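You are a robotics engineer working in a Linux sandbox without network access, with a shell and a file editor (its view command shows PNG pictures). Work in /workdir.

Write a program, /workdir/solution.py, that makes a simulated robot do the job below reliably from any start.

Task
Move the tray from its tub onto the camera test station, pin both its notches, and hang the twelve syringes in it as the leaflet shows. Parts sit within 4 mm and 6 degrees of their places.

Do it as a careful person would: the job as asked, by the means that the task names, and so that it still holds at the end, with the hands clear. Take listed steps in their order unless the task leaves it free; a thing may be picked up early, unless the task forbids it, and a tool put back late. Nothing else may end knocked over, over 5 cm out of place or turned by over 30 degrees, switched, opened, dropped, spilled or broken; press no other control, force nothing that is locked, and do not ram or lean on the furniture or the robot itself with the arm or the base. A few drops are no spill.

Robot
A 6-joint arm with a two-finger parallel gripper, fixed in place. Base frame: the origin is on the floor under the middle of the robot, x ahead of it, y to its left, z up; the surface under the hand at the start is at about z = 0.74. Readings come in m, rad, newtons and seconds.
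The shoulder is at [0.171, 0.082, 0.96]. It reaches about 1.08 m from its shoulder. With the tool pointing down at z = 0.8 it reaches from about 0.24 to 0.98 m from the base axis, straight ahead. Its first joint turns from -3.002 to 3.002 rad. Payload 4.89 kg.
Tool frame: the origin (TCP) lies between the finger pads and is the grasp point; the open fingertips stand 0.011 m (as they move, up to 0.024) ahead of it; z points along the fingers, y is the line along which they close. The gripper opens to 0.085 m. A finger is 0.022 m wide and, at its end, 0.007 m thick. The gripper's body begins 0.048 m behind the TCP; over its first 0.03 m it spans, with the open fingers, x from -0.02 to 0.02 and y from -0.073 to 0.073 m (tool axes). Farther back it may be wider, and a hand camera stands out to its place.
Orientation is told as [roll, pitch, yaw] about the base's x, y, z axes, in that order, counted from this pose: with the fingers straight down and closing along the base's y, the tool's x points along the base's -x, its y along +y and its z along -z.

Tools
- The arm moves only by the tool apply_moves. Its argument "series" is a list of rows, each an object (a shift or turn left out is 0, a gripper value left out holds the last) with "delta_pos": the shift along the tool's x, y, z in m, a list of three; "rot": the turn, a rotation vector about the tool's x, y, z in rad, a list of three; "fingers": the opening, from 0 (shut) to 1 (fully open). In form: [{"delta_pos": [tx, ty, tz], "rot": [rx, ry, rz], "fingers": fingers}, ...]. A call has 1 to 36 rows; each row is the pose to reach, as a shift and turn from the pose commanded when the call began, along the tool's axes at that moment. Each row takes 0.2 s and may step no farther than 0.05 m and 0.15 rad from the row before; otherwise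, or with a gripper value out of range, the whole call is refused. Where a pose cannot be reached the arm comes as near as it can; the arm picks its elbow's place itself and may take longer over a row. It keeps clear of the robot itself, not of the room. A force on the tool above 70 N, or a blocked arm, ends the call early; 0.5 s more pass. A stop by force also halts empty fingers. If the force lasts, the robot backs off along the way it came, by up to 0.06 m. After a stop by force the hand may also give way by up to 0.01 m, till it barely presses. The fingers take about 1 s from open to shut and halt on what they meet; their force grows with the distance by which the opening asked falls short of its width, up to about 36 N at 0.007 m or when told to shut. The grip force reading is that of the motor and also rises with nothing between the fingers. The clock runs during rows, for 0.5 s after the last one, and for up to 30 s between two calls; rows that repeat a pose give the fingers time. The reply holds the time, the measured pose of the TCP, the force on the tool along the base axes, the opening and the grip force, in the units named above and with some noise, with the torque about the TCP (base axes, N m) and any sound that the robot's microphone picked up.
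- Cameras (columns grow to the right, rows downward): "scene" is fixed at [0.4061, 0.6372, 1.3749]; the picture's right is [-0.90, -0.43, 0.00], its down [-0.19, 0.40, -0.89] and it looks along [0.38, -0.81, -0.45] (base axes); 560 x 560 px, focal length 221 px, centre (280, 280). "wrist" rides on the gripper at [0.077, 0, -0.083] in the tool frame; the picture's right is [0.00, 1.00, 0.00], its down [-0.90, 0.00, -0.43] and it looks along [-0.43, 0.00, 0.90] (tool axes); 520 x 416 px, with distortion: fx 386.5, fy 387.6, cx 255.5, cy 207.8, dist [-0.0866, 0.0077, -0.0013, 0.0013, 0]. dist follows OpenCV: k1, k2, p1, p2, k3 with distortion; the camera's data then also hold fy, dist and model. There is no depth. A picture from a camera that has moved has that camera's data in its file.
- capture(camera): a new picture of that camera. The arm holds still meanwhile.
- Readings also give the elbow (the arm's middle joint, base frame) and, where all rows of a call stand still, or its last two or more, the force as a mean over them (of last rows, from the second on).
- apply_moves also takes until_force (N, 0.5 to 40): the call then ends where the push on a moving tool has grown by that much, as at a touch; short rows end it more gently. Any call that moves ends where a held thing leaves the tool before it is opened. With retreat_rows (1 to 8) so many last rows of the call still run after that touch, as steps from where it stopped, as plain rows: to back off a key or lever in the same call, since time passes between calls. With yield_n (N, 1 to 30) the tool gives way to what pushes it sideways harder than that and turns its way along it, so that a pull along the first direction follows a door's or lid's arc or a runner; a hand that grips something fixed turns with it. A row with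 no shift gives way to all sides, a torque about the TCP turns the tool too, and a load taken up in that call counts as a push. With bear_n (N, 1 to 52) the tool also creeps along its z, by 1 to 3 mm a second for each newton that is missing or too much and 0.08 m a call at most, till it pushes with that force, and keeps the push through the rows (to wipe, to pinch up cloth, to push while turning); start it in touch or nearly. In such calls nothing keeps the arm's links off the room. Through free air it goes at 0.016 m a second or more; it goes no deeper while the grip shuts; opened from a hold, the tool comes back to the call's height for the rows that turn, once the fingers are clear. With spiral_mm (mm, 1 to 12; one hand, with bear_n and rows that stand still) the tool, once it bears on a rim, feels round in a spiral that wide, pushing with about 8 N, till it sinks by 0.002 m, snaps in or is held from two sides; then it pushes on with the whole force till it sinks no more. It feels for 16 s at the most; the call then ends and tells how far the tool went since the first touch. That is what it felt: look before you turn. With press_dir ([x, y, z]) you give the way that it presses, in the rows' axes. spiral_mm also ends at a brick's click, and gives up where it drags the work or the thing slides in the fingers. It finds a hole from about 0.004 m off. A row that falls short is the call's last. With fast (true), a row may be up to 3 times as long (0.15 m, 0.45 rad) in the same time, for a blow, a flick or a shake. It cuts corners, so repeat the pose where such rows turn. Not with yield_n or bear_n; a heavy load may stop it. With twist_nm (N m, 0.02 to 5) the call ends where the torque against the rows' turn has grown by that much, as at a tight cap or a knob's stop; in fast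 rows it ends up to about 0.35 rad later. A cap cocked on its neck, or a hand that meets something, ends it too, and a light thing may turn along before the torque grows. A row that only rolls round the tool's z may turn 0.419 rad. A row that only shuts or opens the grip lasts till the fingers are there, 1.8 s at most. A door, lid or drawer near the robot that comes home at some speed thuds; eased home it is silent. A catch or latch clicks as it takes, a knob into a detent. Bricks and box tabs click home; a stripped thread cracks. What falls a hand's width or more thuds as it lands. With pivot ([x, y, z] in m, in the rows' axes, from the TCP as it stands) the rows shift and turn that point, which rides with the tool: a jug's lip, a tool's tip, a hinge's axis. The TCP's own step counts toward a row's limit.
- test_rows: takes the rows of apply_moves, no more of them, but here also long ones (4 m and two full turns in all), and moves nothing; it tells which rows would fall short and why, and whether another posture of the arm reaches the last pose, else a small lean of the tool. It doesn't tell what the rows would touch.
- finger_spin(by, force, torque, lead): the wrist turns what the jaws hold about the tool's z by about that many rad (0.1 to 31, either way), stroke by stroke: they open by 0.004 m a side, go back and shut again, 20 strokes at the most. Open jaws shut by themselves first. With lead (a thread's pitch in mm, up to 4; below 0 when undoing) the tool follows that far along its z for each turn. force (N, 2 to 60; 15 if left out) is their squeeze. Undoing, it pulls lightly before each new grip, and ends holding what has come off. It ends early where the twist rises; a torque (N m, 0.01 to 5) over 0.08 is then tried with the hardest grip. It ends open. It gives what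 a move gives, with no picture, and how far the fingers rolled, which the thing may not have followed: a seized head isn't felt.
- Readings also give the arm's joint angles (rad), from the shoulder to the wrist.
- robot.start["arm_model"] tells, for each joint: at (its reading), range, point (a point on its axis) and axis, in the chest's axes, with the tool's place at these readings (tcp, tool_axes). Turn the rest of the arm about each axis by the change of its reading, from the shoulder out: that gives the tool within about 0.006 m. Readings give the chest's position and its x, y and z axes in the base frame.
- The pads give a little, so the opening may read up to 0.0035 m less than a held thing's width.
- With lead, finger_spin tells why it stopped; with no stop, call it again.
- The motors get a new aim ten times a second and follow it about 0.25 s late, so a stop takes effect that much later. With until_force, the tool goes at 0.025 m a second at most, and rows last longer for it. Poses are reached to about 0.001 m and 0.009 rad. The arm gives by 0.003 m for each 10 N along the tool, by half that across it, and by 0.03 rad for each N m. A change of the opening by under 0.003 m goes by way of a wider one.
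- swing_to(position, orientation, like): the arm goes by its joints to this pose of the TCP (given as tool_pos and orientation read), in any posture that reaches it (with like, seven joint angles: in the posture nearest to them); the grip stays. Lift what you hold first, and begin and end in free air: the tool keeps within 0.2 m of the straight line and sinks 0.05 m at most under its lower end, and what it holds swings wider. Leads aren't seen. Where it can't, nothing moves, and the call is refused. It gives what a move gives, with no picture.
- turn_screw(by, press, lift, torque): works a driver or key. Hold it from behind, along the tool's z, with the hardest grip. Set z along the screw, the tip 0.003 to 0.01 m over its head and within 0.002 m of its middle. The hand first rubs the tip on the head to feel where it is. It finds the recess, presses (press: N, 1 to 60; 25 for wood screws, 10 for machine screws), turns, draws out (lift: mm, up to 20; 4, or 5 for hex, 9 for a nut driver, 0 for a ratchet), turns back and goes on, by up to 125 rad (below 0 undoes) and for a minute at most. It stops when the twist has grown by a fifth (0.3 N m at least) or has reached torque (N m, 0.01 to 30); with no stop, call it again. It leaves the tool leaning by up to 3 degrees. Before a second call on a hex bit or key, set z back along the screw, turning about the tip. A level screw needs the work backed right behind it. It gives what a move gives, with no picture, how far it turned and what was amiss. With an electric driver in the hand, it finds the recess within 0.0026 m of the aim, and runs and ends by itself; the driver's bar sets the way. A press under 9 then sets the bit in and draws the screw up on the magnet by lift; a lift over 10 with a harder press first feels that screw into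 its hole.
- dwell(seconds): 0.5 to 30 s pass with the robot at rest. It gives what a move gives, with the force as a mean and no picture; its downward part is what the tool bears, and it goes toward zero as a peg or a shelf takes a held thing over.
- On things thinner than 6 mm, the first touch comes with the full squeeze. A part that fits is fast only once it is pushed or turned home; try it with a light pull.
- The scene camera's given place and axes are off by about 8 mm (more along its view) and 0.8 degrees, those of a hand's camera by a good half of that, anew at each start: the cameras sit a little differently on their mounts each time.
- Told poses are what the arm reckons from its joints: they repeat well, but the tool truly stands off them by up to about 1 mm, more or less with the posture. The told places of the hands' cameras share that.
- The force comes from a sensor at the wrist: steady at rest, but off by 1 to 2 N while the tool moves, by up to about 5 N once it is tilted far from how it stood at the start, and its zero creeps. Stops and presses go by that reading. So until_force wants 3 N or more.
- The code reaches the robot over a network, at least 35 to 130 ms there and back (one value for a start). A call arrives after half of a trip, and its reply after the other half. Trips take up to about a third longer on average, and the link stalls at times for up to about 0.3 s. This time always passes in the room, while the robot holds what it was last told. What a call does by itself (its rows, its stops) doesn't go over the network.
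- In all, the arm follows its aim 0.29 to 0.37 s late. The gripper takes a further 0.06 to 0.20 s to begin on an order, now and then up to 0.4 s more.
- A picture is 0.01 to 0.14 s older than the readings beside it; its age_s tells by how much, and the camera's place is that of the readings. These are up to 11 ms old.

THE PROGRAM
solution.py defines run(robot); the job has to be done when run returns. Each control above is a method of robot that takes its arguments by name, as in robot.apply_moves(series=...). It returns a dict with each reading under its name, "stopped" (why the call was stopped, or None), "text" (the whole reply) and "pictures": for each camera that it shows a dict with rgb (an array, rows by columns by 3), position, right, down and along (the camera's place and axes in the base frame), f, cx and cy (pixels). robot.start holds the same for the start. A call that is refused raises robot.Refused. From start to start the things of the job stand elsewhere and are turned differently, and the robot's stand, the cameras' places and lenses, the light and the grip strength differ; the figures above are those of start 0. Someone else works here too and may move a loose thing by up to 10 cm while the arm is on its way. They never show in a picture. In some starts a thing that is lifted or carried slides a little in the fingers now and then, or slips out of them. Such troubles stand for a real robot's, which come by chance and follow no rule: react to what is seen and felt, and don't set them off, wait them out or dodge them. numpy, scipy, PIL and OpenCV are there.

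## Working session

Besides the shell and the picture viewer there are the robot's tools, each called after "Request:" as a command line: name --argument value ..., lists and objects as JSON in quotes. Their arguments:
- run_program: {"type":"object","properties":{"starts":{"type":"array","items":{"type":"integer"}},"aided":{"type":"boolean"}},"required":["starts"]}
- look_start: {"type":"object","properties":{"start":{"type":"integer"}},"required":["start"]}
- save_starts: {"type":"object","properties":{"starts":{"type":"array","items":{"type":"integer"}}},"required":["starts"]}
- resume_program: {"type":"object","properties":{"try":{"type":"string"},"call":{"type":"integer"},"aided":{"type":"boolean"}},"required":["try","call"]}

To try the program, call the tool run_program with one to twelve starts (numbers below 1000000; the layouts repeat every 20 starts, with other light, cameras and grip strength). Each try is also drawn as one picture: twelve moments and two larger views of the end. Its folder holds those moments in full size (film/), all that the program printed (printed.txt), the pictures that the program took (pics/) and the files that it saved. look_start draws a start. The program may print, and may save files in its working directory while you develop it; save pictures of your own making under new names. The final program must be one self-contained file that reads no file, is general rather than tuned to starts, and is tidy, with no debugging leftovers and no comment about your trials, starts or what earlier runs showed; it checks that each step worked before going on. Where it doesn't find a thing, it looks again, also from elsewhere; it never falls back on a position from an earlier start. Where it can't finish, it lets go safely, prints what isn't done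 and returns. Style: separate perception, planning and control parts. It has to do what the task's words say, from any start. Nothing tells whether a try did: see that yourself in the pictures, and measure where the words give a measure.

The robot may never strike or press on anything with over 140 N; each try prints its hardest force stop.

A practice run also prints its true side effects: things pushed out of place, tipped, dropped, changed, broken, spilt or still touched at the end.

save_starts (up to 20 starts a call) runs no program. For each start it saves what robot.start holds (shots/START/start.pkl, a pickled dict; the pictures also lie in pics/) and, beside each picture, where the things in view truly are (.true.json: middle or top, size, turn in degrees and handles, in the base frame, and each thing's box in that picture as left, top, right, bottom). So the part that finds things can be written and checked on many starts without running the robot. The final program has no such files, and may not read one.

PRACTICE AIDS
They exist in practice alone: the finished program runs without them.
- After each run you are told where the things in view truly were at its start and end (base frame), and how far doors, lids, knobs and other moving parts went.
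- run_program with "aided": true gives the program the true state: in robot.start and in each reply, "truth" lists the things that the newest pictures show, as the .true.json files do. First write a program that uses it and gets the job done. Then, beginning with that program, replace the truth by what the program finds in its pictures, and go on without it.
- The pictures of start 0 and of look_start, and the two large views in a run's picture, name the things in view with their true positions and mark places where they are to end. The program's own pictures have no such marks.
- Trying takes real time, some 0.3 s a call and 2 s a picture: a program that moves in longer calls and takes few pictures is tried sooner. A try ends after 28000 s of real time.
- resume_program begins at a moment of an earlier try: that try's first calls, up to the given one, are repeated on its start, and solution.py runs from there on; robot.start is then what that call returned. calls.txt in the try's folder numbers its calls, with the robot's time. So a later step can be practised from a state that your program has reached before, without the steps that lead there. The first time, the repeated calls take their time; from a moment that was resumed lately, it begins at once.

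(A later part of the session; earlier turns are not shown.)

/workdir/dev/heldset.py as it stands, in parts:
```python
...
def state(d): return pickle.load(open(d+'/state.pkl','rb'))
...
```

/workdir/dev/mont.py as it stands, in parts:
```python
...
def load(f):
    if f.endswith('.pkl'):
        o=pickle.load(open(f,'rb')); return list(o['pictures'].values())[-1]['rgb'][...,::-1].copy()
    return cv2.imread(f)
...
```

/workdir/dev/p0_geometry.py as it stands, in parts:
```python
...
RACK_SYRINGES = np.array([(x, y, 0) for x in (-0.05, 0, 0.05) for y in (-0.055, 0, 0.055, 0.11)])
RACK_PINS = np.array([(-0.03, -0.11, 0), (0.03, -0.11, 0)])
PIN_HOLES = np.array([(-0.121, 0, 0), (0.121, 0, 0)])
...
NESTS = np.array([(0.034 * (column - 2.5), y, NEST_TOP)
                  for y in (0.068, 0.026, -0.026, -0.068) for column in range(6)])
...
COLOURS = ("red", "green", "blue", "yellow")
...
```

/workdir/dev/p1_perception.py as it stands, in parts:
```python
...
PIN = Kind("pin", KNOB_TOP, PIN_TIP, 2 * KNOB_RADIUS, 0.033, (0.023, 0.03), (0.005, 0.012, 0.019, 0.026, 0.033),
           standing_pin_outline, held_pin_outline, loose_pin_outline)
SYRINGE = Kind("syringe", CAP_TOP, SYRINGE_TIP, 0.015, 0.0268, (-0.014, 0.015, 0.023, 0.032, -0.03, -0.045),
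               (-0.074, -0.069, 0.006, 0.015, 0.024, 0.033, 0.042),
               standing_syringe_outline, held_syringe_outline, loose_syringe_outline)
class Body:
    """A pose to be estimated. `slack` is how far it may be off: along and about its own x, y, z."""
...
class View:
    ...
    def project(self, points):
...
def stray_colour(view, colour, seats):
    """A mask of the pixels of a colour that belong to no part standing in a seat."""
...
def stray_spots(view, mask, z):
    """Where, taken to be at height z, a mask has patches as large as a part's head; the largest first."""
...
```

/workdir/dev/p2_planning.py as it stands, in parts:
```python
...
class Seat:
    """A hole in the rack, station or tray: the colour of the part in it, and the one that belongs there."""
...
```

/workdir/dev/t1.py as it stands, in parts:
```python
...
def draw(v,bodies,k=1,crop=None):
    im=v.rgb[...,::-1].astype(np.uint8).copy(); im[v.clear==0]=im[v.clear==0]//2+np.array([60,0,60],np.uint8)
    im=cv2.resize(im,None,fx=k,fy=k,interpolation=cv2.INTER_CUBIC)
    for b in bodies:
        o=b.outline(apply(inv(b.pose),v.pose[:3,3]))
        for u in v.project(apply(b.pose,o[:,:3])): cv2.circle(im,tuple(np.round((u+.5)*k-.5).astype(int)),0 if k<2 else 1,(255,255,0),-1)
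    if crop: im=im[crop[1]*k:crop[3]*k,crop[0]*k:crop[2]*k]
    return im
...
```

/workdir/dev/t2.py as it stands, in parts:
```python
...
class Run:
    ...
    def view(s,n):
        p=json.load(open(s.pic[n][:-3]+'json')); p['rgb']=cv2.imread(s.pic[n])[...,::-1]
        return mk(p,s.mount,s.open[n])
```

```bash
cd /workdir; cat dev/p4_job.py
```

```text
# ======================================================================================
# The job
# ======================================================================================

def trace(*a): pass


class Workplace:
    """Finds the things of the job with the hand camera, and keeps what is known of them."""

    LEAFLET_LINE = 0.27    # so far behind the station's middle the bench is no longer free

    def __init__(self, arm):
        self.arm, self.bench = arm, BENCH_HEIGHT
        self.rack = self.station = self.tray = None
        self.sightings, self.pattern, self.seats = [], {}, []

    @property
    def skyline(self):
        """The top of the tallest thing on rack or station."""
        return self.bench + STATION_TOP + NEST_TOP + CAP_TOP

    @property
    def heading(self):
        """The direction from the bench's front to its back."""
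        return yaw_of((self.station or self.rack).pose) + np.pi / 2

    def route_to(self, goal):
        """A way for the empty hand."""
        return route_over(self.arm.pose, goal, self.skyline + 0.04)

    def looks(self, requests):
        """Views for (target, stand-off, heading, slant in degrees), taken one by one as they are needed.

        Where the wanted pose is out of reach, the camera looks at the target more slantwise.
        """
        for target, stand_off, heading, slant in requests:
            choices = [(heading, slant + extra) for extra in (0, 10, 20)]
            choices += [(np.arctan2(target[1], target[0]), degrees) for degrees in (20, 30, 40, 50, 58)]
            routes = (self.route_to(viewing_pose(target, stand_off, a, b * DEG)) for a, b in choices)
            route = next(filter(self.arm.can_follow, routes), None)
            if route:
                self.arm.move(*route, opening=FULL_OPENING)
                yield self.arm.look()

    def survey(self):
        self.find_rack()
        self.find_station()
        self.find_leaflet()

    def find_rack(self):
        sweep = [(apply(level((0, 0, 0), a * DEG), (r, 0, self.bench + RACK_TOP)), 0.45, a * DEG, 25)
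                 for r in (0.62, 0.85) for a in (-35, -10, 15, -60, 40, 65, -85)]
        for view in itertools.chain([self.arm.look()], self.looks(sweep)):
            found = find_rack(view, self.bench)
            if found and self.calibrate_on_rack(found[0]):
                self.bench = self.rack.pose[2, 3] - RACK_TOP
                return
        raise Setback("the rack is nowhere to be seen")

    def calibrate_on_rack(self, rough):
        """Fits the rack and the camera's mount to views from several sides; tells whether they agree."""
        self.rack, self.arm.mount = Body(rough, rack_outline, (0.03, 0.03, 0.01, 0, 0, 0.1)), camera_mount()
        middle = apply(rough, (0, 0.01, 0.02))
        views = list(self.looks((middle, stand_off, self.heading + turn * DEG, slant) for stand_off, turn, slant
                                in ((0.33, 0, 0), (0.31, -80, 22), (0.34, 0, 42), (0.31, 80, 22))))
        found = [(view, find_rack(view, self.bench)) for view in views]
        matches = [cap_matches(view, self.rack, *result[1:]) for view, result in found if result]
        if len(matches) < 2:
            return False
        adjust(matches, [self.rack, self.arm.mount])
        self.sightings = [(view, self.rack) for view in views]
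        fit(self.sightings, calibrate=True)
        trace('calibrated', self.arm.mount.moved, self.rack.pose[:3, 3], yaw_of(self.rack.pose) / DEG, [support(*s) for s in self.sightings], len(matches))
        return min(support(*sighting) for sighting in self.sightings) > 0.6

    def find_station(self):
        for view in self.looks((apply(self.rack.pose, (x, 0, 0)), 0.4, self.heading, 15)
                               for x in (-0.25, -0.5, 0.25, -0.75, 0.5)):
            pose, score = search_level(view, station_outline(), self.bench + STATION_TOP)
            if score < 0.3:
                continue
            station = Body(nearest_half_turn(pose, yaw_of(self.rack.pose)), station_outline,
                           (0.01, 0.01, 0.003, 0, 0, 0.1))
            closer = [(close, station) for close in self.looks([(pose[:3, 3], 0.32, self.heading, 10)])]
            fit([(view, station)] + closer)
            trace('station', score, station.pose[:3, 3], yaw_of(station.pose) / DEG, [support(*s) for s in closer])
            if closer and support(*closer[0]) > 0.6:
                self.station = station
                self.sightings += [(view, station)] + closer
                fit(self.sightings, (2, 1.5), calibrate=True)
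                trace('calibrated', self.arm.mount.moved, self.station.pose[:3, 3], yaw_of(self.station.pose) / DEG)
                return
        raise Setback("the station is nowhere to be seen")

    def find_leaflet(self):
        for view in self.looks((apply(self.station.pose, (x, y, -0.03)), stand_off, self.heading, slant)
                               for y, stand_off, slant in ((0.27, 0.38, 32), (0.3, 0.3, 45), (0.4, 0.42, 45))
                               for x in (0.1, 0.26, -0.08, 0.42, -0.26, -0.44)):
            self.pattern = read_leaflet(view, self.station.pose[:3, 0])
            trace('leaflet', self.pattern)
            if self.pattern:
                return
        raise Setback("no leaflet could be read")

    def find_tray(self):
        """Looks for the tray, first where it was last, till a view has it in its middle."""
        heights = [self.bench + TUB_LEDGE]
        spots = [apply(self.station.pose, (x, y, 0)) for x, y in
                 ((-0.33, 0), (-0.55, 0), (-0.4, 0.2), (0, 0), (0.5, 0), (-0.8, 0))]
        if self.tray:
            heights += [self.bench + STATION_TOP, self.bench]
            spots.insert(0, at_height(self.tray.pose, self.bench + TUB_LEDGE)[:3, 3])
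        for view in self.looks((spot, 0.42, self.heading, 15) for spot in spots):
            for _ in range(3):
                pose = find_tray(view, heights)
                if pose is None:
                    break
                if norm(view.project(pose[:3, 3]) - view.centre) < 60:
                    self.tray = Body(pose, tray_outline, (0.01, 0.01, 0.01, 0.05, 0.05, 0.1))
                    return
                view = next(self.looks([(pose[:3, 3], 0.38, self.heading, 15)]), view)
        raise Setback("the tray is nowhere to be seen")

    def confirm_tray(self):
        """Makes sure, from where the hand is, that the tray hasn't been moved."""
        pose, share = refine(self.arm.look(), tray_outline, self.tray.pose, (0.003,) * 3 + (0.02, 0.02, 0.05))
        trace('confirm', (inv(self.tray.pose) @ pose)[:3, 3] * 1000, share)
        if share < 0.55 or distance(pose, self.tray.pose) > 0.004:
            raise Setback("the tray isn't where it was")
        self.tray.pose = pose

    def check_tray_seated(self):
        """Makes sure that the tray lies flat on the station, its notches round the holes."""
        middle = apply(self.station.pose, NEST_TOP * UP)
        views = list(self.looks([(middle, 0.28, self.heading + 60 * DEG, 25), (middle, 0.27, self.heading, 10)]))
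        pose = find_tray(views[-1], [self.station.pose[2, 3]]) if views else None
        if pose is None:
            raise Setback("the tray doesn't show on the station")
        self.tray = Body(nearest_half_turn(pose, yaw_of(self.station.pose)), tray_outline, self.tray.slack)
        fit(self.sightings + [(view, self.tray) for view in views], (2, 1.5), calibrate=True)
        misfit = apply(inv(self.station.pose) @ self.tray.pose, PIN_HOLES) - PIN_HOLES
        trace('seated', misfit.ravel() * 1000, tilt_of(self.tray.pose) / DEG, self.arm.mount.moved)
        if np.abs(misfit).max() > 0.0017 or tilt_of(self.tray.pose) > DEG:
            raise Setback("the tray doesn't lie true on the station")

    def list_seats(self):
        self.seats = [Seat(PIN, self.rack, slot) for slot in RACK_PINS]
        self.seats += [Seat(SYRINGE, self.rack, slot) for slot in RACK_SYRINGES]
        self.seats += [Seat(PIN, self.station, hole, f"the {side} notch", "yellow")
                       for hole, side in zip(PIN_HOLES, ("left", "right"))]
        self.seats += [Seat(SYRINGE, self.tray, nest, f"row {k // 6 + 1}, nest {k % 6 + 1}", self.pattern.get(k))
                       for k, nest in enumerate(NESTS)]

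    def follow(self, view, holder):
        """Brings a holder's place up to date from a view."""
        pose, share = refine(view, holder.outline, holder.pose, (0.002, 0.002, 0.001, 0, 0, 0.005))
        trace('local', (inv(holder.pose) @ pose)[:3, 3] * 1000, share)
        if share > 0.35:
            holder.pose = pose

    def take_stock(self):
        """Sees what stands in each seat, from more sides as long as a part is missing."""
        for seat in self.seats:
            seat.colour = None
        for turn, slant in ((0, 3), (50, 20), (-50, 20), (0, 28)):
            for holder in (self.rack, self.tray):
                for view in self.looks([(apply(holder.pose, 0.03 * UP), 0.33, self.heading + turn * DEG, slant)]):
                    if holder is self.tray:
                        self.follow(view, holder)
                    for seat in self.seats:
                        seat.colour = seat.colour or standing_part(view, seat.kind, seat.pose(0))[1]
            trace('stock', ''.join((seat.colour or '.')[0] for seat in self.seats))
            if not missing_parts(self.seats):
                return

    def find_fallen(self, kind, colour):
        """The pose of a part that lies loose on or round the rack and the station."""
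        height = self.station.pose[2, 3]
        search = [(apply(self.station.pose, (x, y, 0)), 0.36, self.heading + turn * DEG, slant)
                  for y, turn, slant in ((0, 0, 8), (0.15, 0, 3), (-0.1, 0, 30), (0, 60, 30), (0, -60, 30))
                  for x in (0.165, -0.05, 0.35)]
        for view in self.looks(search):
            for spot in stray_spots(view, stray_colour(view, colour, self.seats), height):
                if apply(inv(self.station.pose), spot)[1] > self.LEAFLET_LINE:
                    continue
                views = [view, *self.looks((spot, 0.33, self.heading + turn * DEG, slant)
                                           for turn, slant in ((0, 3), (60, 22), (0, 28), (-60, 22)))]
                pose = fallen_pose(views, [stray_colour(v, colour, self.seats) for v in views], kind, spot)
                if pose is not None:
                    return pose
        raise Setback(f"a {colour} {kind.name} is nowhere to be seen")

    def obstacles(self):
        station = self.station.pose
        blocks = [(frame(self.bench * UP), (2, 2)), (self.rack.pose, (0.08, 0.14)),
                  (raised(station, TRAY_FLOOR), (0.14, 0.116)), (raised(self.tray.pose, FIN_TOP), (0.033, 0.004)),
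                  (station @ frame((0, self.LEAFLET_LINE + 0.5, 0.2)), (1, 0.5))]
        return blocks + [(raised(seat.pose(0), seat.kind.top if seat.colour else 0), (0.0096, 0.0096))
                         for seat in self.seats]


class Job:
    """The steps of the task.

    Of the thing in the fingers, `outline` is how it looks and `grip` is the tool's pose in its frame.
    """

    AIMS = [(0, 0), (0, 0), (2, 0), (-2, 0), (0, 2), (0, -2), (4, 0), (-4, 0)]   # mm off a hole's middle

    def __init__(self, robot):
        self.arm = Arm(robot)
        self.place = Workplace(self.arm)
        self.grip = self.outline = None

    @property
    def held(self):
        """The pose of the thing in the fingers."""
        return self.arm.pose @ inv(self.grip)

    def do(self):
        self.persist(self.place.survey, 2)
        self.persist(self.move_tray, 6)
        self.place.list_seats()
        self.persist(self.fill_seats, 6)

    def undone(self):
        if not self.place.seats:
            return ["the tray", "the pins", "the syringes"]
        return [f"the {seat.wanted} {seat.kind.name} in {seat.name}" for seat in self.place.seats if seat.is_lacking]

    def persist(self, step, tries):
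        """Does a step; after a setback it lets go and begins the step anew."""
        for tries_left in reversed(range(tries)):
            try:
                return step()
            except Setback as setback:
                trace('SETBACK', setback)
                print(f"Setback: {setback}")
                self.let_go()
                if not tries_left:
                    raise

    def let_go(self):
        """Sets down whatever the fingers hold, and draws the hand up clear."""
        arm = self.arm
        with suppress(Setback):
            if arm.is_holding:
                arm.feel(at_height(arm.pose, self.place.bench + 0.03))
                arm.release()
        with suppress(Setback):
            arm.move(at_height(arm.pose, max(arm.pose[2, 3], self.place.skyline + 0.05)), pace=0.02)

    def choose_grip(self, grips, start, goal, lift):
        """The first grip with which the arm can take a thing from one pose to another."""
        for grip in grips:
            above, over = (at_height(pose @ grip, lift + grip[2, 3]) for pose in (start, goal))
            if self.arm.can_follow(self.place.route_to(start @ grip) + [above, over, goal @ grip]):
                return grip
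        raise Setback("the arm can't reach that far")

    def take_hold(self, pose, width, outline):
        self.arm.grasp(width)
        self.grip, self.outline = inv(pose) @ self.arm.pose, outline

    def watch_grip(self):
        """Sees how the held thing sits in the fingers now, and returns the view."""
        view = self.arm.look()
        pose = held_pose(view, self.outline, self.held) if self.arm.is_holding else None
        if pose is None:
            raise Setback("the fingers have lost their hold")
        self.grip = inv(pose) @ self.arm.pose
        return view

    # ---- the tray

    def move_tray(self):
        place, arm = self.place, self.arm
        place.find_tray()
        goal = nearest_half_turn(place.station.pose, yaw_of(place.tray.pose))
        lift = goal[2, 3] + 0.047
        self.grip_fin(self.choose_grip(fin_grips(), place.tray.pose, goal, lift))
        for pose, pace in ((place.tray.pose, 0.012), (goal, 0.025)):
            place.tray.pose = pose
            arm.move(at_height(pose, lift) @ self.grip, pace=pace)
            self.watch_grip()
        self.lower_tray(raised(goal, 0.018))
        self.watch_grip()
        self.lower_tray(raised(goal, -0.004))
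        trace('set down', (inv(goal) @ arm.pose @ inv(self.grip))[:3, 3] * 1000)
        arm.release()
        place.check_tray_seated()

    def grip_fin(self, grip):
        place, arm = self.place, self.arm
        arm.move(*place.route_to(raised(place.tray.pose @ grip, 0.06)), opening=0.022)
        place.confirm_tray()
        arm.move(raised(place.tray.pose @ grip, 0.035))
        if arm.feel(place.tray.pose @ grip):
            raise Setback("the fingers met something on their way to the fin")
        place.confirm_tray()
        self.take_hold(place.tray.pose, FIN_WIDTH, tray_outline)

    def lower_tray(self, goal):
        self.arm.move(at_height(goal @ self.grip, self.arm.pose[2, 3]))
        self.arm.feel(goal @ self.grip)

    # ---- pins and syringes

    def fill_seats(self):
        """Moves all parts to their seats; one that stays lost doesn't hold up the others."""
        place = self.place
        with suppress(Setback):
            self.persist(self.gather_parts, 3)
        for source, target in iter(lambda: next_transfer(place.seats), None):
            trace(source.kind.name.upper(), target.name, source.colour)
            self.transfer(source, target)
        place.take_stock()
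        if self.undone():
            raise Setback("a part isn't in its place")

    def transfer(self, source, target):
        """Moves a part; one that won't go into its target is put back."""
        colour = source.colour
        self.pick(source, target)
        source.colour = None
        try:
            self.deliver(target)
        except Setback as setback:
            trace('SETBACK in delivery', setback)
            if self.arm.is_holding:
                self.deliver(source)
            raise
        self.see_standing(target, colour)
        target.colour = colour

    def lift_for(self, kind):
        """The height at which a part clears the others, even if it slides a little."""
        return self.place.skyline + 0.017 - kind.tip

    def see_standing(self, seat, colour):
        pose, seen = standing_part(self.arm.look(), seat.kind, seat.pose(self.place.heading))
        trace('standing', (inv(seat.pose(self.place.heading)) @ pose)[:3, 3] * 1000, turn_of(inv(seat.pose(self.place.heading)) @ pose) * 1000, 1.0, seen)
        if seen != colour:
            raise Setback(f"no {colour} {seat.kind.name} shows in {seat.name}")
        return pose

    def pick(self, source, target):
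        arm, kind, heading = self.arm, source.kind, self.place.heading
        grip = self.choose_grip(part_grips(kind), source.pose(heading), target.pose(heading), self.lift_for(kind))
        arm.move(*self.place.route_to(raised(source.pose(heading) @ grip, 0.06)), opening=0.032)
        head = apply(self.see_standing(source, source.colour), kind.grip_height * UP)
        part = level(head - kind.grip_height * UP, heading)
        arm.move(raised(part @ grip, 0.042))
        if arm.feel(part @ grip):
            raise Setback(f"the fingers met something on their way to a {kind.name}")
        self.take_hold(part, kind.width, kind.held_outline)

    def deliver(self, seat):
        arm, place, lift = self.arm, seat.pose(self.place.heading), self.lift_for(seat.kind)
        arm.move(at_height(self.held, lift) @ self.grip, pace=0.03)
        self.watch_grip()
        arm.move(*[pose @ self.grip for pose in route_over(self.held, at_height(place, lift), lift)], pace=0.035)
        self.watch_grip()
        self.insert(seat)
        arm.release()
        arm.move(raised(arm.pose, 0.06))

    def insert(self, seat):
        """Lowers the held part till it rests in a seat; where it stands on the rim, it aims anew."""
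        arm, kind, heading = self.arm, seat.kind, self.place.heading
        hover = raised(seat.pose(heading), 0.008 - kind.tip)
        arm.move(at_height(hover @ self.grip, arm.pose[2, 3]))
        arm.feel(hover @ self.grip)
        for x, y in self.AIMS:
            self.place.follow(self.watch_grip(), seat.holder)
            goal = seat.pose(heading) @ frame((x / 1000, y / 1000, 0))
            arm.move(raised(goal, 0.005 - kind.tip) @ self.grip)
            arm.feel(raised(goal, -0.004) @ self.grip)
            trace('inserted', True, (inv(goal) @ arm.pose @ inv(self.grip))[:3, 3] * 1000)
            if self.held[2, 3] < goal[2, 3] + 0.005:
                return
            arm.move(raised(goal, 0.008 - kind.tip) @ self.grip, pace=0.02)
        raise Setback(f"a {kind.name} won't go into {seat.name}")

    # ---- parts that have fallen

    def gather_parts(self):
        """Takes stock, and stands each fallen part in the rack again."""
        self.place.take_stock()
        for kind, colour in missing_parts(self.place.seats):
            if not (self.rescue(kind, colour) or self.rescue(kind, colour)):
                raise Setback(f"a fallen {kind.name} can't be stood up")
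            self.place.take_stock()

    def rescue(self, kind, colour):
        """Stands a fallen part in the rack, or else lays it on top where that is easier; tells if it stands."""
        arm, high = self.arm, self.place.skyline + 0.13
        part, grip, goal, seat = self.plan_rescue(kind, self.place.find_fallen(kind, colour), high)
        trace('NOTE rescue', seat and seat.place, grip[:3, 3] * 1000, 'lean', 180 - tilt_of(grip) / DEG, 'tilt', 180 - tilt_of(part @ grip) / DEG)
        tool = part @ grip
        arm.move(*route_over(arm.pose, raised(backed_off(tool), 0.03), high), opening=NARROW_OPENING)
        if (arm.feel(backed_off(tool)) or arm.feel(tool)) and distance(arm.pose, tool) > 0.004:
            raise Setback(f"the fingers met something on their way to a fallen {kind.name}")
        self.take_hold(part, kind.width, kind.loose_outline)
        if arm.feel(shifted(arm.pose, 0.07 * (part[:3, 2] if tilt_of(part) < 70 * DEG else UP))):
            raise Setback(f"a fallen {kind.name} is caught")
        arm.move(at_height(arm.pose, high), at_height(goal @ grip, high), pace=0.03)
        if seat:
            self.deliver(seat)
        else:
            arm.move(raised(goal @ self.grip, 0.06))
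            arm.feel(raised(goal @ self.grip, -0.004))
            arm.release()
        return seat is not None

    def plan_rescue(self, kind, fallen, high):
        """The part's pose, a grip, a goal on the rack, and the seat there if the part is to stand in it."""
        place, obstacles = self.place, self.place.obstacles()
        free = [seat for seat in place.seats if seat.holder is place.rack and not seat.colour]
        standing = [(seat.pose(place.heading), seat) for seat in free if seat.kind is kind]
        lying = [(seat.lying_pose(), None) for seat in reversed(free) if seat.kind is PIN]
        for grips, goals in ((slanted_grips(kind), standing), (crosswise_grips(kind), lying)):
            for (part, grip), (goal, seat) in ((a, b) for a in open_grips(fallen, grips, obstacles) for b in goals):
                route = route_over(self.arm.pose, part @ grip, high) + route_over(part @ grip, goal @ grip, high)
                if hand_fits(goal @ grip, obstacles) and self.arm.can_follow(route):
                    return part, grip, goal, seat
        raise Setback(f"a fallen {kind.name} lies where the fingers can't get at it")


def run(robot):
    job = Job(robot)
    try:
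        job.do()
        print("Done: the tray is pinned on the station and holds the syringes as the leaflet shows.")
    except Setback:
        print(f"Gave up. Not done: {'; '.join(job.undone()) or 'the last check'}")
```

```bash
cd /workdir; cat dev/t2.py dev/tfall.py dev/tplan.py dev/theld.py dev/inject.py dev/bi.sh dev/final.py dev/tail.py dev/summ.py; ls runs | tail -40
```

```text
import sys,time,pickle,glob,json,re,os
_n=__name__; __name__='x'
exec(open('/workdir/dev/t1.py').read())
__name__=_n
exec(open('/workdir/dev/p2_planning.py').read())
def nums(s): return [float(x) for x in re.findall(r'-?\d+\.?\d*(?:e-?\d+)?',s)]
class Run:
    def __init__(s,d):
        s.d=d; s.L=open(d+'/log.txt').read().split('\n')
        pics=sorted(glob.glob(d+'/pics/*_wrist.png'),key=lambda f:int(os.path.basename(f).split('_')[0]))[1:]
        s.pic={}; s.open={}; s.after={}; w=0.085; k=0; s.mount=newmount(); cur=None
        for l in s.L:
            t=l.strip()
            if t.startswith('#'):
                n=int(t.split()[0][1:]); cur=None
                if 'capture' in t:
                    if k<len(pics): s.pic[n]=pics[k]
                    s.open[n]=w; k+=1; cur=n; s.after[n]=[]
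                elif ' w ' in t: w=float(t.split(' w ')[1].split()[0])
            elif cur: s.after[cur].append(t)
            if t.startswith('seated'): m=nums(t)[-6:]; s.mount.pose=frame(m[:3],m[3:])
            if t.startswith('calibrated'): m=nums(t)[:6]; s.mount.pose=frame(m[:3],m[3:])
    def view(s,n):
        p=json.load(open(s.pic[n][:-3]+'json')); p['rgb']=cv2.imread(s.pic[n])[...,::-1]
        return mk(p,s.mount,s.open[n])
__name__='x'; exec(open('/workdir/dev/t2.py').read())
def trace(*a): print('   ',*a)
def seats_of(r,stock):
    st=pickle.load(open(r.d+'/state.pkl','rb')); rack,station,tray=(Body(st[k]) for k in ('rack','station','tray'))
    S=[Seat(PIN,rack,s) for s in RACK_PINS]+[Seat(SYRINGE,rack,s) for s in RACK_SYRINGES]+[Seat(PIN,station,h) for h in PIN_HOLES]+[Seat(SYRINGE,tray,n) for n in NESTS]
    for s,c in zip(S,stock): s.colour={k[0]:k for k in COLOURS}.get(c)
    return st,S
L=[]
for s in (0,3,7,16):
    r=Run('/workdir/runs/015_start%d'%s)
    for i in [i for i,l in enumerate(r.L) if l.startswith('NOTE')]:
        colour=r.L[i].split()[4]
        j=next(k for k in range(i,len(r.L)) if r.L[k].startswith(('SYR','PIN')) or k==len(r.L)-1)
        caps=[int(l.split()[0][1:]) for l in r.L[i:j] if 'capture' in l][:8]
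        if len(caps)<8: continue
        stock=[l for l in r.L[i:j] if l.startswith('stock')][-1].split()[1]
        st,S=seats_of(r,stock); V=[r.view(n) for n in caps]; M=[stray_colour(v,colour,S) for v in V]
        print(s,r.L[i],{l[:70] for n in caps for l in r.after[n] if 'TRUTH '+colour in l and 'size' in l})
        spots=[sp for v,m in zip(V,M) for sp in stray_spots(v,m,st['bench']+STATION_TOP)]
        print('   spots',np.round(spots,3).tolist())
        if not spots: continue
        t=time.time(); pose=fallen_pose(V,M,SYRINGE,spots[0]); print('   ',time.time()-t)
        if pose is None: continue
        b=Body(pose,loose_syringe_outline); row=[]
        for v in sorted(V,key=lambda v:-support(v,b))[:5]:
            c=np.clip(v.project(apply(pose,(0,0,-0.015))),(80,80),(440,336)).astype(int)
            row.append(draw(v,[b],2,(c[0]-80,c[1]-80,c[0]+80,c[1]+80)))
        L.append(np.hstack(row))
cv2.imwrite('/workdir/tmp/m.png',np.vstack(L))
import pickle,time,sys
__name__='x'
exec(''.join(open('/workdir/dev/%s.py'%n).read() for n in ('p0_geometry','p1_perception','p2_planning','p3_control','p4_job')))
np.set_printoptions(precision=3,suppress=True,linewidth=200)
class R: pass
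def job_for(s,stock):
    r=R(); r.start=pickle.load(open('/workdir/shots/%d/start.pkl'%s,'rb')); j=Job(r); p=j.place
    st=pickle.load(open('/workdir/runs/015_start%d/state.pkl'%s,'rb'))
    p.rack,p.station,p.tray=(Body(st[k]) for k in ('rack','station','tray')); p.bench=st['bench']; p.pattern=st['pattern']; p.list_seats()
    for seat,c in zip(p.seats,stock): seat.colour={k[0]:k for k in COLOURS}.get(c)
    return j
def pose_of(mid,axis,kind=SYRINGE):
    axis=unit(np.array(axis)); rv=np.cross(UP,axis); P=frame(mid,unit(rv)*np.arccos(axis[2])); return P@frame(-(kind.top+kind.tip)/2*UP)
def stocks(s):
    L=open('/workdir/runs/015_start%d/log.txt'%s).read().split('\n'); return [next(l for l in L[i:] if l.startswith('stock')).split()[1] for i,l in enumerate(L) if l.startswith('NOTE')]
C=[(0,1,[ 0.8157,-0.1464,0.8513],[0.3974,0.9163,0.0497]),(3,0,[0.8743,-0.2208,0.7503],[-0.9561,-0.2822,0.0786]),(3,1,[0.4335,-0.2875,0.8434],[-0.7056,-0.7059,0.0622]),(3,2,[0.6174,-0.2572,0.7505],[0.8981,-0.4344,0.069]),(7,0,[0.8723,-0.1146,0.8419],[0.7,0.7112,0.0648]),(7,1,[0.6798,-0.262,0.8407],[-0.8852,-0.4186,0.2029]),(7,2,[0.7154,-0.2783,0.8453],[-0.9356,0.2106,0.2833]),(16,1,[0.646,-0.2157,0.8409],[-0.0875,0.9914,0.0971])]
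def show(j,kind,P):
    t=time.time()
    try:
        part,grip,goal,seat=j.plan_rescue(kind,P,j.place.skyline+0.13); print('   ',seat and seat.place, grip[:3,3]*1000,'lean %.0f tilt %.0f'%(180-tilt_of(grip)/DEG,180-tilt_of(part@grip)/DEG),round(time.time()-t,1)); return goal if seat is None else None
    except Setback as e: print('   ',e,round(time.time()-t,1))
for s,k,mid,ax in C:
    st=stocks(s)[k]; print(s,k,st); j=job_for(s,st); g=show(j,SYRINGE,pose_of(mid,ax))
    if g is not None: show(j,SYRINGE,g)
for s in (0,3,7,16):
    for st,i in (('.yrrrrbbbbgggg',0),('..rrrrbbbbggggy',1)):
        j=job_for(s,st); print('pin',s,i); show(j,PIN,raised(j.place.seats[i].lying_pose(),-0.0015))
exec(open('/workdir/dev/heldset.py').read())
D=pickle.load(open('/workdir/tmp/held.pkl','rb')); RS={}
T=[]
def trace(*a): T.append(a)
rows={'PIN':[],'SYRINGE':[]}
for x in D:
    R=RS.setdefault(x['d'],Run(x['d'])); g=x['g']; kind=PIN if x['kind']=='PIN' else SYRINGE; out=[]
    for n in x['views']:
        v=R.view(n); p=held_pose(v,kind.held_outline,v.tool@inv(g))
        if p is None: out.append([np.nan]*7); continue
        g=inv(p)@v.tool; rel=x['g']@inv(g)
        out.append(np.r_[rel[:3,3]*1000,turn_of(rel)[:2]/DEG,T[-1][3],T[-1][5]])
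    out=np.array(out); e=out[2].copy(); e[2]+=x['slide']*1000; rows[x['kind']].append(e)
    if x['slide']>0.002 or np.isnan(out).any() or out[:,6].any() or abs(e[0])>1.4 or abs(e[2])>1.5: print(x['d'][-7:],x['name'],round(x['slide']*1000,1),'\n',np.round(out,2))
for k,r in rows.items(): print(k,np.nanmean(r,0),np.nanstd(r,0),np.nanmin(r,0),np.nanmax(r,0),sep='\n')
# ---- injected drops
import random, json
_CFG = json.load(open('/workdir/dev/inject.json')) if False else __CFG__
_old_send = Arm._send
_state = dict(rng=None, count=Counter(), kind=None)
_old_deliver = Job.deliver
def _deliver(self, seat, *a, **k):
    _state['kind'] = seat.kind.name if seat.name != 'the rack' else None
    _state['colour'] = seat.wanted
    try: return _old_deliver(self, seat, *a, **k)
    finally: _state['kind'] = None
Job.deliver = _deliver
_old_tray = Job.move_tray
def _move_tray(self):
    _state['kind'] = 'tray'; _state['colour'] = 'tray'
    try: return _old_tray(self)
    finally: _state['kind'] = None
Job.move_tray = _move_tray
def _send(self, rows, **options):
    if _state['rng'] is None: _state['rng'] = random.Random(int(self.robot.start['pictures']['wrist']['rgb'].sum()) + _CFG.get('seed', 0))
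    rng, kind = _state['rng'], _state['kind']
    far = max(norm(np.array(r.get('delta_pos', [0, 0, 0]))) for r in rows)
    flat = norm((self.pose[:3, :3] @ np.array(rows[-1].get('delta_pos', [0, 0, 0])))[:2])
    if kind and self.is_holding and not options and far > 0.05 and _state['count'][_state['colour']] < _CFG['each'] and sum(_state['count'].values()) < _CFG['most'] \
            and rng.random() < _CFG.get(kind, 0) * (1 if flat > 0.05 else _CFG.get('lift', 0.3)):
        k = rng.randrange(max(1, len(rows) - 2))
        rows = [dict(r) for r in rows[:k + 4]]
        rows[k]['fingers'] = (self.opening + 0.02) / FULL_OPENING
        _state['count'][_state['colour']] += 1
        trace('NOTE injected drop', kind, _state['colour'], k, 'flat' if flat > 0.05 else 'lift')
        _old_send(self, rows)
        self.robot.dwell(seconds=0.5)
        self.set_fingers(0)
        return 'the held thing left the tool (injected)'
    return _old_send(self, rows, **options)
Arm._send = _send
cd /workdir; sh dev/build.sh; sed "s/^_CFG = .*/_CFG = $1/" dev/inject.py >> solution.py; [ -n "$2" ] && cat $2 >> solution.py; python3 -m py_compile solution.py
import re
src=''.join(open('/workdir/dev/%s.py'%n).read() for n in ('p0_geometry','p1_perception','p2_planning','p3_control','p4_job'))
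src=src.replace("def trace(*a): pass\n\n\n","\n")
out=[l for l in src.split('\n') if 'trace(' not in l]
src='\n'.join(out)
src=src.replace("except Setback as setback:\n            if self.arm.is_holding","except Setback:\n            if self.arm.is_holding")
src=re.sub(r'\n{4,}','\n\n\n',src).rstrip('\n')+'\n'
open('/workdir/solution.py','w').write(src)
compile(src,'solution.py','exec')
print(len(src.split('\n')),'lines; longest',max(map(len,src.split('\n'))))


# ---- development tail
import sys
np.set_printoptions(precision=4, suppress=True, linewidth=200)
_log = open('log.txt', 'w')
def trace(*a):
    print(*[round(float(x), 3) if isinstance(x, (float, np.floating)) else ([round(float(y), 2) for y in x] if isinstance(x, list) and x and isinstance(x[0], (float, np.floating)) else x) for x in a], file=_log, flush=True)
class _Spy:
    def __init__(s, r):
        s.r = r; s.start = r.start; s.Refused = r.Refused; s.n = 0; s.prev = {}
        s.truth(r.start)
    def truth(s, o):
        for t in o.get('truth') or []:
            if not any(w in t['name'] for w in ('syringe', 'locating', 'wide-bore')):
                v = (t['centre'], t.get('yaw'), t.get('tilt'))
                if s.prev.get(t['name']) != v: trace('      TRUTH', 'MOVED' if t['name'] in s.prev else '', t['name'], v)
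                s.prev[t['name']] = v
            elif ('syringe' in t['name'] or 'pin' in t['name']) and (t['centre'][2] > 0.845 or t.get('tilt') or t.get('yaw') not in (44, 45, 46, 89, 90, 91) or not 0.81 < t['centre'][2]) or 'wide' in t['name'] and s.prev.get('w') != t['centre']:
                if 'wide' in t['name']: s.prev['w'] = t['centre']
                trace('      TRUTH', t['name'], np.array(t['centre']), t.get('yaw'), t.get('tilt'), {k: v for k, v in t.items() if k not in ('name', 'centre', 'yaw', 'tilt', 'box', 'boxes')} if t.get('tilt') else '')
    def __getattr__(s, name):
        def call(**k):
            o = getattr(s.r, name)(**k); s.n += 1
            if name == 'capture':
                trace('   #%d capture' % s.n); s.truth(o)
            elif name != 'test_rows':
                extra = [l for l in o['text'].split('\n') if 'sound' in l or 'heard' in l or 'micro' in l]
                trace('   #%d' % s.n, name, 't', o['t'], np.array(o['tool_pos']), np.array(o['orientation']), 'F', o['force'], 'w', o['width'], o['finger_force'], (o['stopped'] or '')[:150], *extra)
            return o
        return call
_run = run
def run(robot):
    _run(_Spy(robot))
import pickle
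_list_seats = Workplace.list_seats
def _dump(self):
    _list_seats(self)
    pickle.dump(dict(bench=self.bench, rack=self.rack.pose, station=self.station.pose, tray=self.tray.pose, mount=self.arm.mount.pose, pattern=self.pattern, tub=getattr(self, 'tub', None)), open('state.pkl', 'wb'))
Workplace.list_seats = _dump
import sys,re,glob,numpy as np
def nums(s): return [float(x) for x in re.findall(r'-?\d+\.?\d*(?:e-?\d+)?',s)]
for d in sys.argv[1:]:
    print('=====',d)
    L=open(d+'/log.txt').read().split('\n'); cur=''; last=''
    for i,l in enumerate(L):
        s=l.strip()
        if s.startswith('#'): last=s.split()[0]
        if s.startswith(('PIN','SYRINGE')): cur=s
        show=False
        if s.startswith('held'):
            n=nums(s); show=max(map(abs,n[:3]))>3 or max(map(abs,n[3:5]))>3 or n[6]<0.7
        elif s.startswith('inserted'):
            n=nums(s); show=n[2]>1.5 or 'False' in s
        elif s.startswith('standing'):
            n=nums(s); show=n[6]<0.7 or max(map(abs,n[:3]))>1.6
        elif s.startswith('local'):
            n=nums(s); show=n[3]<0.5 or max(map(abs,n[:3]))>1.5
        elif s.startswith('#'):
            show=('stopped' in s and 'as much as' not in s) or 'sound' in s or 'heard' in s or 'ended' in s
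        elif s.startswith('TRUTH'):
            show='MOVED' in s or ('(' not in s and nums(s)[-1]>4)
        elif s.startswith(('SETBACK','Traceback','NOTE')): show=True
        if show: print(' ',cur[:16].ljust(16),last,s[:230])
    print('   last',last, open(d+'/printed.txt').read()[-300:])
011_start34
011_start36
011_start40
011_start47
012_start36
012_start40
013_start30
013_start31
013_start32
013_start33
013_start35
013_start37
013_start38
013_start39
013_start41
013_start42
013_start43
013_start44
014_start45
014_start46
014_start48
014_start49
014_start50
014_start51
014_start52
014_start53
014_start54
014_start55
014_start56
014_start60
015_start0
015_start16
015_start3
015_start7
016_start1
016_start11
016_start13
016_start16
016_start4
016_start8
```

```bash
cd /workdir; cat dev/t1.py; for s in 4 11 16 13; do echo == $s; grep -n -E "NOTE|fallen|stock|SETBACK" runs/016_start$s/log.txt | head -30; done
```

```text
import sys,time,pickle,glob,json
exec(open('/workdir/dev/p0_geometry.py').read()+open('/workdir/dev/p1_perception.py').read())
sys.path.insert(0,'/workdir/dev'); from mont import mont
np.set_printoptions(precision=4,suppress=True,linewidth=150)
MT=np.eye(4); MT[:3,:3]=np.array([[0,1,0],[-0.9043,0,-0.4269],[-0.4269,0,0.9043]]).T; MT[:3,3]=CAMERA_PLACE
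def newmount(): return Body(np.eye(4),None,(0.006,0.006,0.015,0.01,0.01,0.01))
def mk(pic,mount,opening=0.085):
    axes=np.transpose([pic["right"],pic["down"],pic["along"]]); told=frame(pic["position"],Rotation.from_matrix(axes).as_rotvec())
    return View(pic,mount,told@inv(MT),opening)
def lv(f,mount,opening=0.085):
    o=pickle.load(open(f,'rb')); return mk(o['pictures']['wrist'],mount,opening)
def draw(v,bodies,k=1,crop=None):
    im=v.rgb[...,::-1].astype(np.uint8).copy(); im[v.clear==0]=im[v.clear==0]//2+np.array([60,0,60],np.uint8)
    im=cv2.resize(im,None,fx=k,fy=k,interpolation=cv2.INTER_CUBIC)
    for b in bodies:
        o=b.outline(apply(inv(b.pose),v.pose[:3,3]))
        for u in v.project(apply(b.pose,o[:,:3])): cv2.circle(im,tuple(np.round((u+.5)*k-.5).astype(int)),0 if k<2 else 1,(255,255,0),-1)
    if crop: im=im[crop[1]*k:crop[3]*k,crop[0]*k:crop[2]*k]
    return im
if __name__=='__main__':
    for i in range(20):
        v=lv(f'/workdir/shots/{i}/start.pkl',newmount()); t=time.time(); r=find_rack(v,0.74)
        print(i,None if r is None else (r[0][:3,3],round(yaw_of(r[0])/DEG,1),len(r[1])),read_leaflet(v,np.array([-.7,-.7,0])),round(time.time()-t,2))
    d='/workdir/runs/004_start16/'; m=newmount()
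    V=[lv(d+f'rack{k}.pkl',m) for k in (13,14,15,16)]
    F=[find_rack(v,0.74) for v in V]; print([f and len(f[1]) for f in F])
    rack=Body(F[0][0],rack_outline,(0.03,0.03,0.01,0,0,0.1))
    adjust([cap_matches(v,rack,*f[1:]) for v,f in zip(V,F) if f],[rack,m]); print(m.moved,rack.pose[:3,3],yaw_of(rack.pose)/DEG)
    fit([(v,rack) for v in V],calibrate=True); print(m.moved,rack.pose[:3,3],yaw_of(rack.pose)/DEG,[support(v,rack) for v in V])
    L=[draw(V[1],[rack])]
    for f in sorted(glob.glob(d+'tray*.pkl'))+sorted(glob.glob(d+'st*.pkl'))[:4]:
        v=lv(f,m)
        for o,z in ((tray_outline,0.806),(station_outline,0.825)):
            t=time.time(); p,s=search_level(v,o(),z); b=Body(p,o,(0.01,0.01,0.002,0,0,0.1)); fit([(v,b)]); print(f[-10:],o.__name__,round(s,2),b.pose[:3,3],round(yaw_of(b.pose)/DEG,2),round(support(v,b),2),round(time.time()-t,1))
    for f in ['lf1','lf2','lf3','st1']: print(read_leaflet(lv(f'/workdir/runs/003_start0/{f}.pkl',m),np.array([-.7,-.7,0])))
    d='/workdir/runs/005_start16/'
    for f,o,g in (('d0_lift',held_syringe_outline,0.0401),('d0_over',held_syringe_outline,0.0401),('d1_lift',held_syringe_outline,0.0535),('d1_over',held_syringe_outline,0.0535),('c_lift',held_pin_outline,0.0365),('c_over',held_pin_outline,0.0365)):
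        v=lv(d+f+'.pkl',m,0.017); grip=tool_pose((0,0,g),np.pi/2); b=Body(v.tool@inv(grip),o,(0.0005,0.003,0.003,0.05,0.02,0)); fit([(v,b)],(5,3,2)); print(f,b.moved*1000,support(v,b))
        L.append(draw(v,[b],3,(170,150,343,416)))
    v=lv(d+'a_lift.pkl',m,0.008); grip=tool_pose((0,0,0.039),np.pi,20*DEG); b=Body(v.tool@inv(grip),tray_outline,(0.003,0.003,0.003,0.05,0.05,0.02));fit([(v,b)],(5,3,2)); print(b.moved*1000,support(v,b)); L.append(draw(v,[b]))
    mont(L,4)
== 4
66:stock yyrrrrbbbbgggg..........................
78:NOTE injected drop pin yellow 9 flat
82:SETBACK in delivery the held thing left the tool (injected)
83:SETBACK the held thing left the tool (injected)
92:stock .yrrrrbbbbgggg..........................
100:stock .yrrrrbbbbgggg..........................
108:stock .yrrrrbbbbgggg..........................
116:stock .yrrrrbbbbgggg..........................
132:fallen 0.586 [ 0.6351 -0.0778  0.8538] [ 0.4584  0.3359 -0.8228] [0.59 0.53 0.5  0.45 0.45 0.41 0.4  0.38]
133:SETBACK a fallen pin lies where the fingers can't get at it
142:stock .yrrrrbbbbgggg..........................
150:stock .yrrrrbbbbgggg..........................
158:stock .yrrrrbbbbgggg..........................
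166:stock .yrrrrbbbbgggg..........................
182:fallen 0.602 [ 0.635  -0.0778  0.8539] [ 0.4594  0.3396 -0.8207] [0.6  0.51 0.49 0.48 0.46 0.43 0.42 0.38]
183:SETBACK a fallen pin lies where the fingers can't get at it
192:stock .yrrrrbbbbgggg..........................
200:stock .yrrrrbbbbgggg..........................
208:stock .yrrrrbbbbgggg..........................
216:stock .yrrrrbbbbgggg..........................
232:fallen 0.608 [ 0.6349 -0.0779  0.8543] [ 0.461   0.3305 -0.8236] [0.61 0.58 0.53 0.53 0.5  0.47 0.45 0.44]
233:SETBACK a fallen pin lies where the fingers can't get at it
275:stock ..rrrrbbbbggggy.........................
283:stock ..rrrrbbbbggggy.........................
291:stock ..rrrrbbbbggggy.........................
299:stock ..rrrrbbbbggggy.........................
300:SETBACK a part isn't in its place
309:stock ..rrrrbbbbggggy.........................
317:stock ..rrrrbbbbggggy.........................
325:stock ..rrrrbbbbggggy.........................
== 11
67:stock yyrrrrbbbbgggg..........................
107:NOTE injected drop pin yellow 7 flat
111:SETBACK in delivery the held thing left the tool (injected)
112:SETBACK the held thing left the tool (injected)
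121:stock ..rrrrbbbbggggy.........................
129:stock ..rrrrbbbbggggy.........................
137:stock ..rrrrbbbbggggy.........................
145:stock ..rrrrbbbbggggy.........................
161:fallen 0.591 [ 0.7074 -0.3003  0.8221] [-0.2112  0.3776  0.9015] [0.59 0.56 0.54 0.49 0.45 0.44 0.38 0.37]
162:SETBACK a fallen pin lies where the fingers can't get at it
171:stock ..rrrrbbbbggggy.........................
179:stock ..rrrrbbbbggggy.........................
187:stock ..rrrrbbbbggggy.........................
195:stock ..rrrrbbbbggggy.........................
211:fallen 0.581 [ 0.7037 -0.2982  0.8264] [-0.2362 -0.2549  0.9376] [0.58 0.55 0.53 0.53 0.48 0.41 0.4  0.37]
212:SETBACK a fallen pin lies where the fingers can't get at it
221:stock ..rrrrbbbbggggy.........................
229:stock ..rrrrbbbbggggy.........................
237:stock ..rrrrbbbbggggy.........................
245:stock ..rrrrbbbbggggy.........................
261:fallen 0.581 [ 0.7034 -0.2984  0.8261] [-0.2282 -0.2546  0.9397] [0.58 0.56 0.52 0.49 0.47 0.4  0.38 0.37]
262:SETBACK a fallen pin lies where the fingers can't get at it
271:stock ..rrrrbbbbggggy.........................
279:stock ..rrrrbbbbggggy.........................
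287:stock ..rrrrbbbbggggy.........................
295:stock ..rrrrbbbbggggy.........................
296:SETBACK a part isn't in its place
305:stock ..rrrrbbbbggggy.........................
313:stock ..rrrrbbbbggggy.........................
321:stock ..rrrrbbbbggggy.........................
== 16
69:stock yyrrrrbbbbgggg..........................
81:NOTE injected drop pin yellow 14 flat
85:SETBACK in delivery the held thing left the tool (injected)
86:SETBACK the held thing left the tool (injected)
95:stock .yrrrrbbbbgggg..........................
103:stock .yrrrrbbbbgggg..........................
112:stock .yrrrrbbbbgggg..........................
120:stock .yrrrrbbbbgggg..........................
139:fallen 0.602 [0.6177 0.0905 0.732 ] [ 0.1142 -0.3917  0.913 ] [0.6  0.58 0.56 0.55 0.53 0.47 0.4  0.34]
140:SETBACK a fallen pin lies where the fingers can't get at it
149:stock .yrrrrbbbbgggg..........................
157:stock .yrrrrbbbbgggg..........................
165:stock .yrrrrbbbbgggg..........................
173:stock .yrrrrbbbbgggg..........................
192:fallen 0.634 [0.6221 0.089  0.7277] [-0.0158 -0.3165  0.9485] [0.63 0.61 0.59 0.58 0.54 0.45 0.39 0.35]
193:SETBACK a fallen pin lies where the fingers can't get at it
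202:stock .yrrrrbbbbgggg..........................
210:stock .yrrrrbbbbgggg..........................
218:stock .yrrrrbbbbgggg..........................
226:stock .yrrrrbbbbgggg..........................
245:fallen 0.651 [0.6183 0.0907 0.7314] [ 0.0985 -0.3923  0.9146] [0.65 0.59 0.54 0.53 0.52 0.38 0.33 0.3 ]
246:SETBACK a fallen pin lies where the fingers can't get at it
262:SETBACK in delivery stopped in row 15: the held thing left the tool; the commanded pose is now the measured one
263:SETBACK stopped in row 15: the held thing left the tool; the commanded pose is now the measured one
274:stock ..rrrrbbbbgggg..........................
284:stock ..rrrrbbbbgggg..........................
294:stock ..rrrrbbbbgggg..........................
304:stock ..rrrrbbbbgggg..........................
325:fallen 0.726 [ 0.5349 -0.2577  0.8552] [-0.0051  0.062   0.9981] [0.73 0.72 0.58 0.56 0.53 0.49 0.34 0.33]
326:NOTE rescue [-0.03 -0.11  0.  ] [-0.  0. 33.] lean 0.0 tilt 3.565
== 13
65:stock yyrrrrbbbbgggg..........................
77:NOTE injected drop pin yellow 2 flat
81:SETBACK in delivery the held thing left the tool (injected)
82:SETBACK the held thing left the tool (injected)
91:stock .yrrrrbbbbgggg..........................
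99:stock .yrrrrbbbbgggg..........................
107:stock .yrrrrbbbbgggg..........................
115:stock .yrrrrbbbbgggg..........................
131:fallen 0.833 [ 0.5266 -0.3142  0.8628] [-0.0047  0.0089  0.9999] [0.83 0.82 0.82 0.8  0.65 0.62 0.61 0.51]
132:NOTE rescue [-0.03 -0.11  0.  ] [-0.  0. 33.] lean 0.0 tilt 0.58
214:SETBACK a pin won't go into the rack
225:stock .yrrrrbbbbgggg..........................
233:stock .yrrrrbbbbgggg..........................
241:stock .yrrrrbbbbgggg..........................
249:stock .yrrrrbbbbgggg..........................
265:fallen 0.511 [ 0.5426 -0.3581  0.8345] [-0.4173  0.4219  0.8049] [0.51 0.49 0.48 0.46 0.45 0.44 0.44 0.42]
284:fallen 0.527 [ 0.5301 -0.3479  0.8545] [ 0.5747 -0.4369 -0.692 ] [0.53 0.51 0.51 0.49 0.47 0.45 0.41 0.41]
309:fallen 0.527 [ 0.5301 -0.3479  0.8541] [ 0.5839 -0.4373 -0.684 ] [0.53 0.51 0.49 0.48 0.46 0.46 0.44 0.41]
328:fallen 0.5 [ 0.5422 -0.3585  0.8353] [-0.3826  0.4507  0.8066] [0.5  0.5  0.48 0.46 0.42 0.41 0.4  0.39]
345:fallen 0.565 [ 0.5298 -0.3474  0.8552] [ 0.5786 -0.448  -0.6816] [0.56 0.55 0.52 0.51 0.5  0.49 0.49 0.41]
346:SETBACK a fallen pin lies where the fingers can't get at it
355:stock .yrrrrbbbbgggg..........................
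363:stock .yrrrrbbbbgggg..........................
371:stock .yrrrrbbbbgggg..........................
379:stock .yrrrrbbbbgggg..........................
395:fallen 0.511 [ 0.5335 -0.3474  0.8561] [ 0.3817 -0.4648 -0.7989] [0.51 0.5  0.49 0.47 0.47 0.45 0.4  0.39]
414:fallen 0.565 [ 0.5298 -0.3475  0.8543] [ 0.5868 -0.4445 -0.6768] [0.56 0.54 0.53 0.51 0.5  0.49 0.48 0.42]
415:SETBACK a fallen pin lies where the fingers can't get at it
457:stock ..rrrrbbbbggggy.........................
465:stock ..rrrrbbbbggggy.........................
```

```bash
cd /workdir; cat > dev/pinset.py <<'EOF'
__name__='x'; exec(open('/workdir/dev/t2.py').read())
def trace(*a): print('   ',*a)
def seats_of(r,stock):
    st=pickle.load(open(r.d+'/state.pkl','rb')); rack,station,tray=(Body(st[k]) for k in ('rack','station','tray'))
    S=[Seat(PIN,rack,s) for s in RACK_PINS]+[Seat(SYRINGE,rack,s) for s in RACK_SYRINGES]+[Seat(PIN,station,h) for h in PIN_HOLES]+[Seat(SYRINGE,tray,n) for n in NESTS]
    for s,c in zip(S,stock): s.colour={k[0]:k for k in COLOURS}.get(c)
    return st,S
def case(d,line):
    r=Run('/workdir/runs/'+d); i=line-1
    caps=[int(l.split()[0][1:]) for l in r.L[:i] if 'capture' in l][-5:]
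    stock=[l for l in r.L[:i] if l.startswith('stock')][-1].split()[1]
    st,S=seats_of(r,stock); V=[r.view(n) for n in caps]; M=[stray_colour(v,'yellow',S) for v in V]
    tr={l for n in caps for l in r.after[n] if 'TRUTH' in l and 'pin' in l}
    spot=next(stray_spots(V[0],M[0],st['station'][2,3]))
    return V,M,spot,tr
CASES=[('016_start4',132),('016_start11',161),('016_start16',139),('016_start13',265),('016_start13',131),('016_start16',325)]
EOF
cat > /tmp/a.py <<'EOF'
exec(open('/workdir/dev/pinset.py').read())
L=[]
for d,n in CASES:
    V,M,spot,tr=case(d,n); print(d,spot,tr)
    row=[]
    for v,m in zip(V,M):
        ys,xs=np.nonzero(m); c0=v.project(spot); k=np.hypot(xs-c0[0],ys-c0[1])<110
        c=np.clip([np.median(xs[k]),np.median(ys[k])] if k.any() else c0,(50,50),(470,366)).astype(int)
        row.append(draw(v,[],3,(c[0]-50,c[1]-50,c[0]+50,c[1]+50)))
    L.append(np.hstack(row))
cv2.imwrite('/workdir/tmp/m.png',np.vstack(L))
EOF
python3 /tmp/a.py
```

```text
016_start4 [ 0.6508 -0.0663  0.825 ] {"TRUTH locating pin [ 0.63  -0.086  0.841] -45.0 96 {'size': [0.023, 0.023, 0.058], 'foot_top_z': [0.822, 0.86]}"}
016_start11 [ 0.706  -0.2981  0.8238] {"TRUTH locating pin [ 0.698 -0.312  0.841] 160.0 96 {'size': [0.023, 0.023, 0.058], 'foot_top_z': [0.825, 0.858]}"}
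016_start16 [0.6033 0.0574 0.8243] {"TRUTH locating pin [0.604 0.094 0.751] 52.0 96 {'size': [0.023, 0.023, 0.058], 'foot_top_z': [0.733, 0.77]}"}
016_start13 [ 0.5331 -0.3543  0.8245] {"TRUTH locating pin [ 0.527 -0.343  0.843] -131.0 96 {'size': [0.023, 0.023, 0.058], 'foot_top_z': [0.825, 0.861]}"}
016_start13 [ 0.5133 -0.3143  0.8245] {'TRUTH locating pin [ 0.527 -0.314  0.861] 46.0 0'}
016_start16 [ 0.5329 -0.2509  0.8243] {"TRUTH locating pin [0.604 0.094 0.751] 52.0 96 {'size': [0.023, 0.023, 0.058], 'foot_top_z': [0.733, 0.77]}", 'TRUTH locating pin [ 0.535 -0.257  0.854] 82.0 0'}
```

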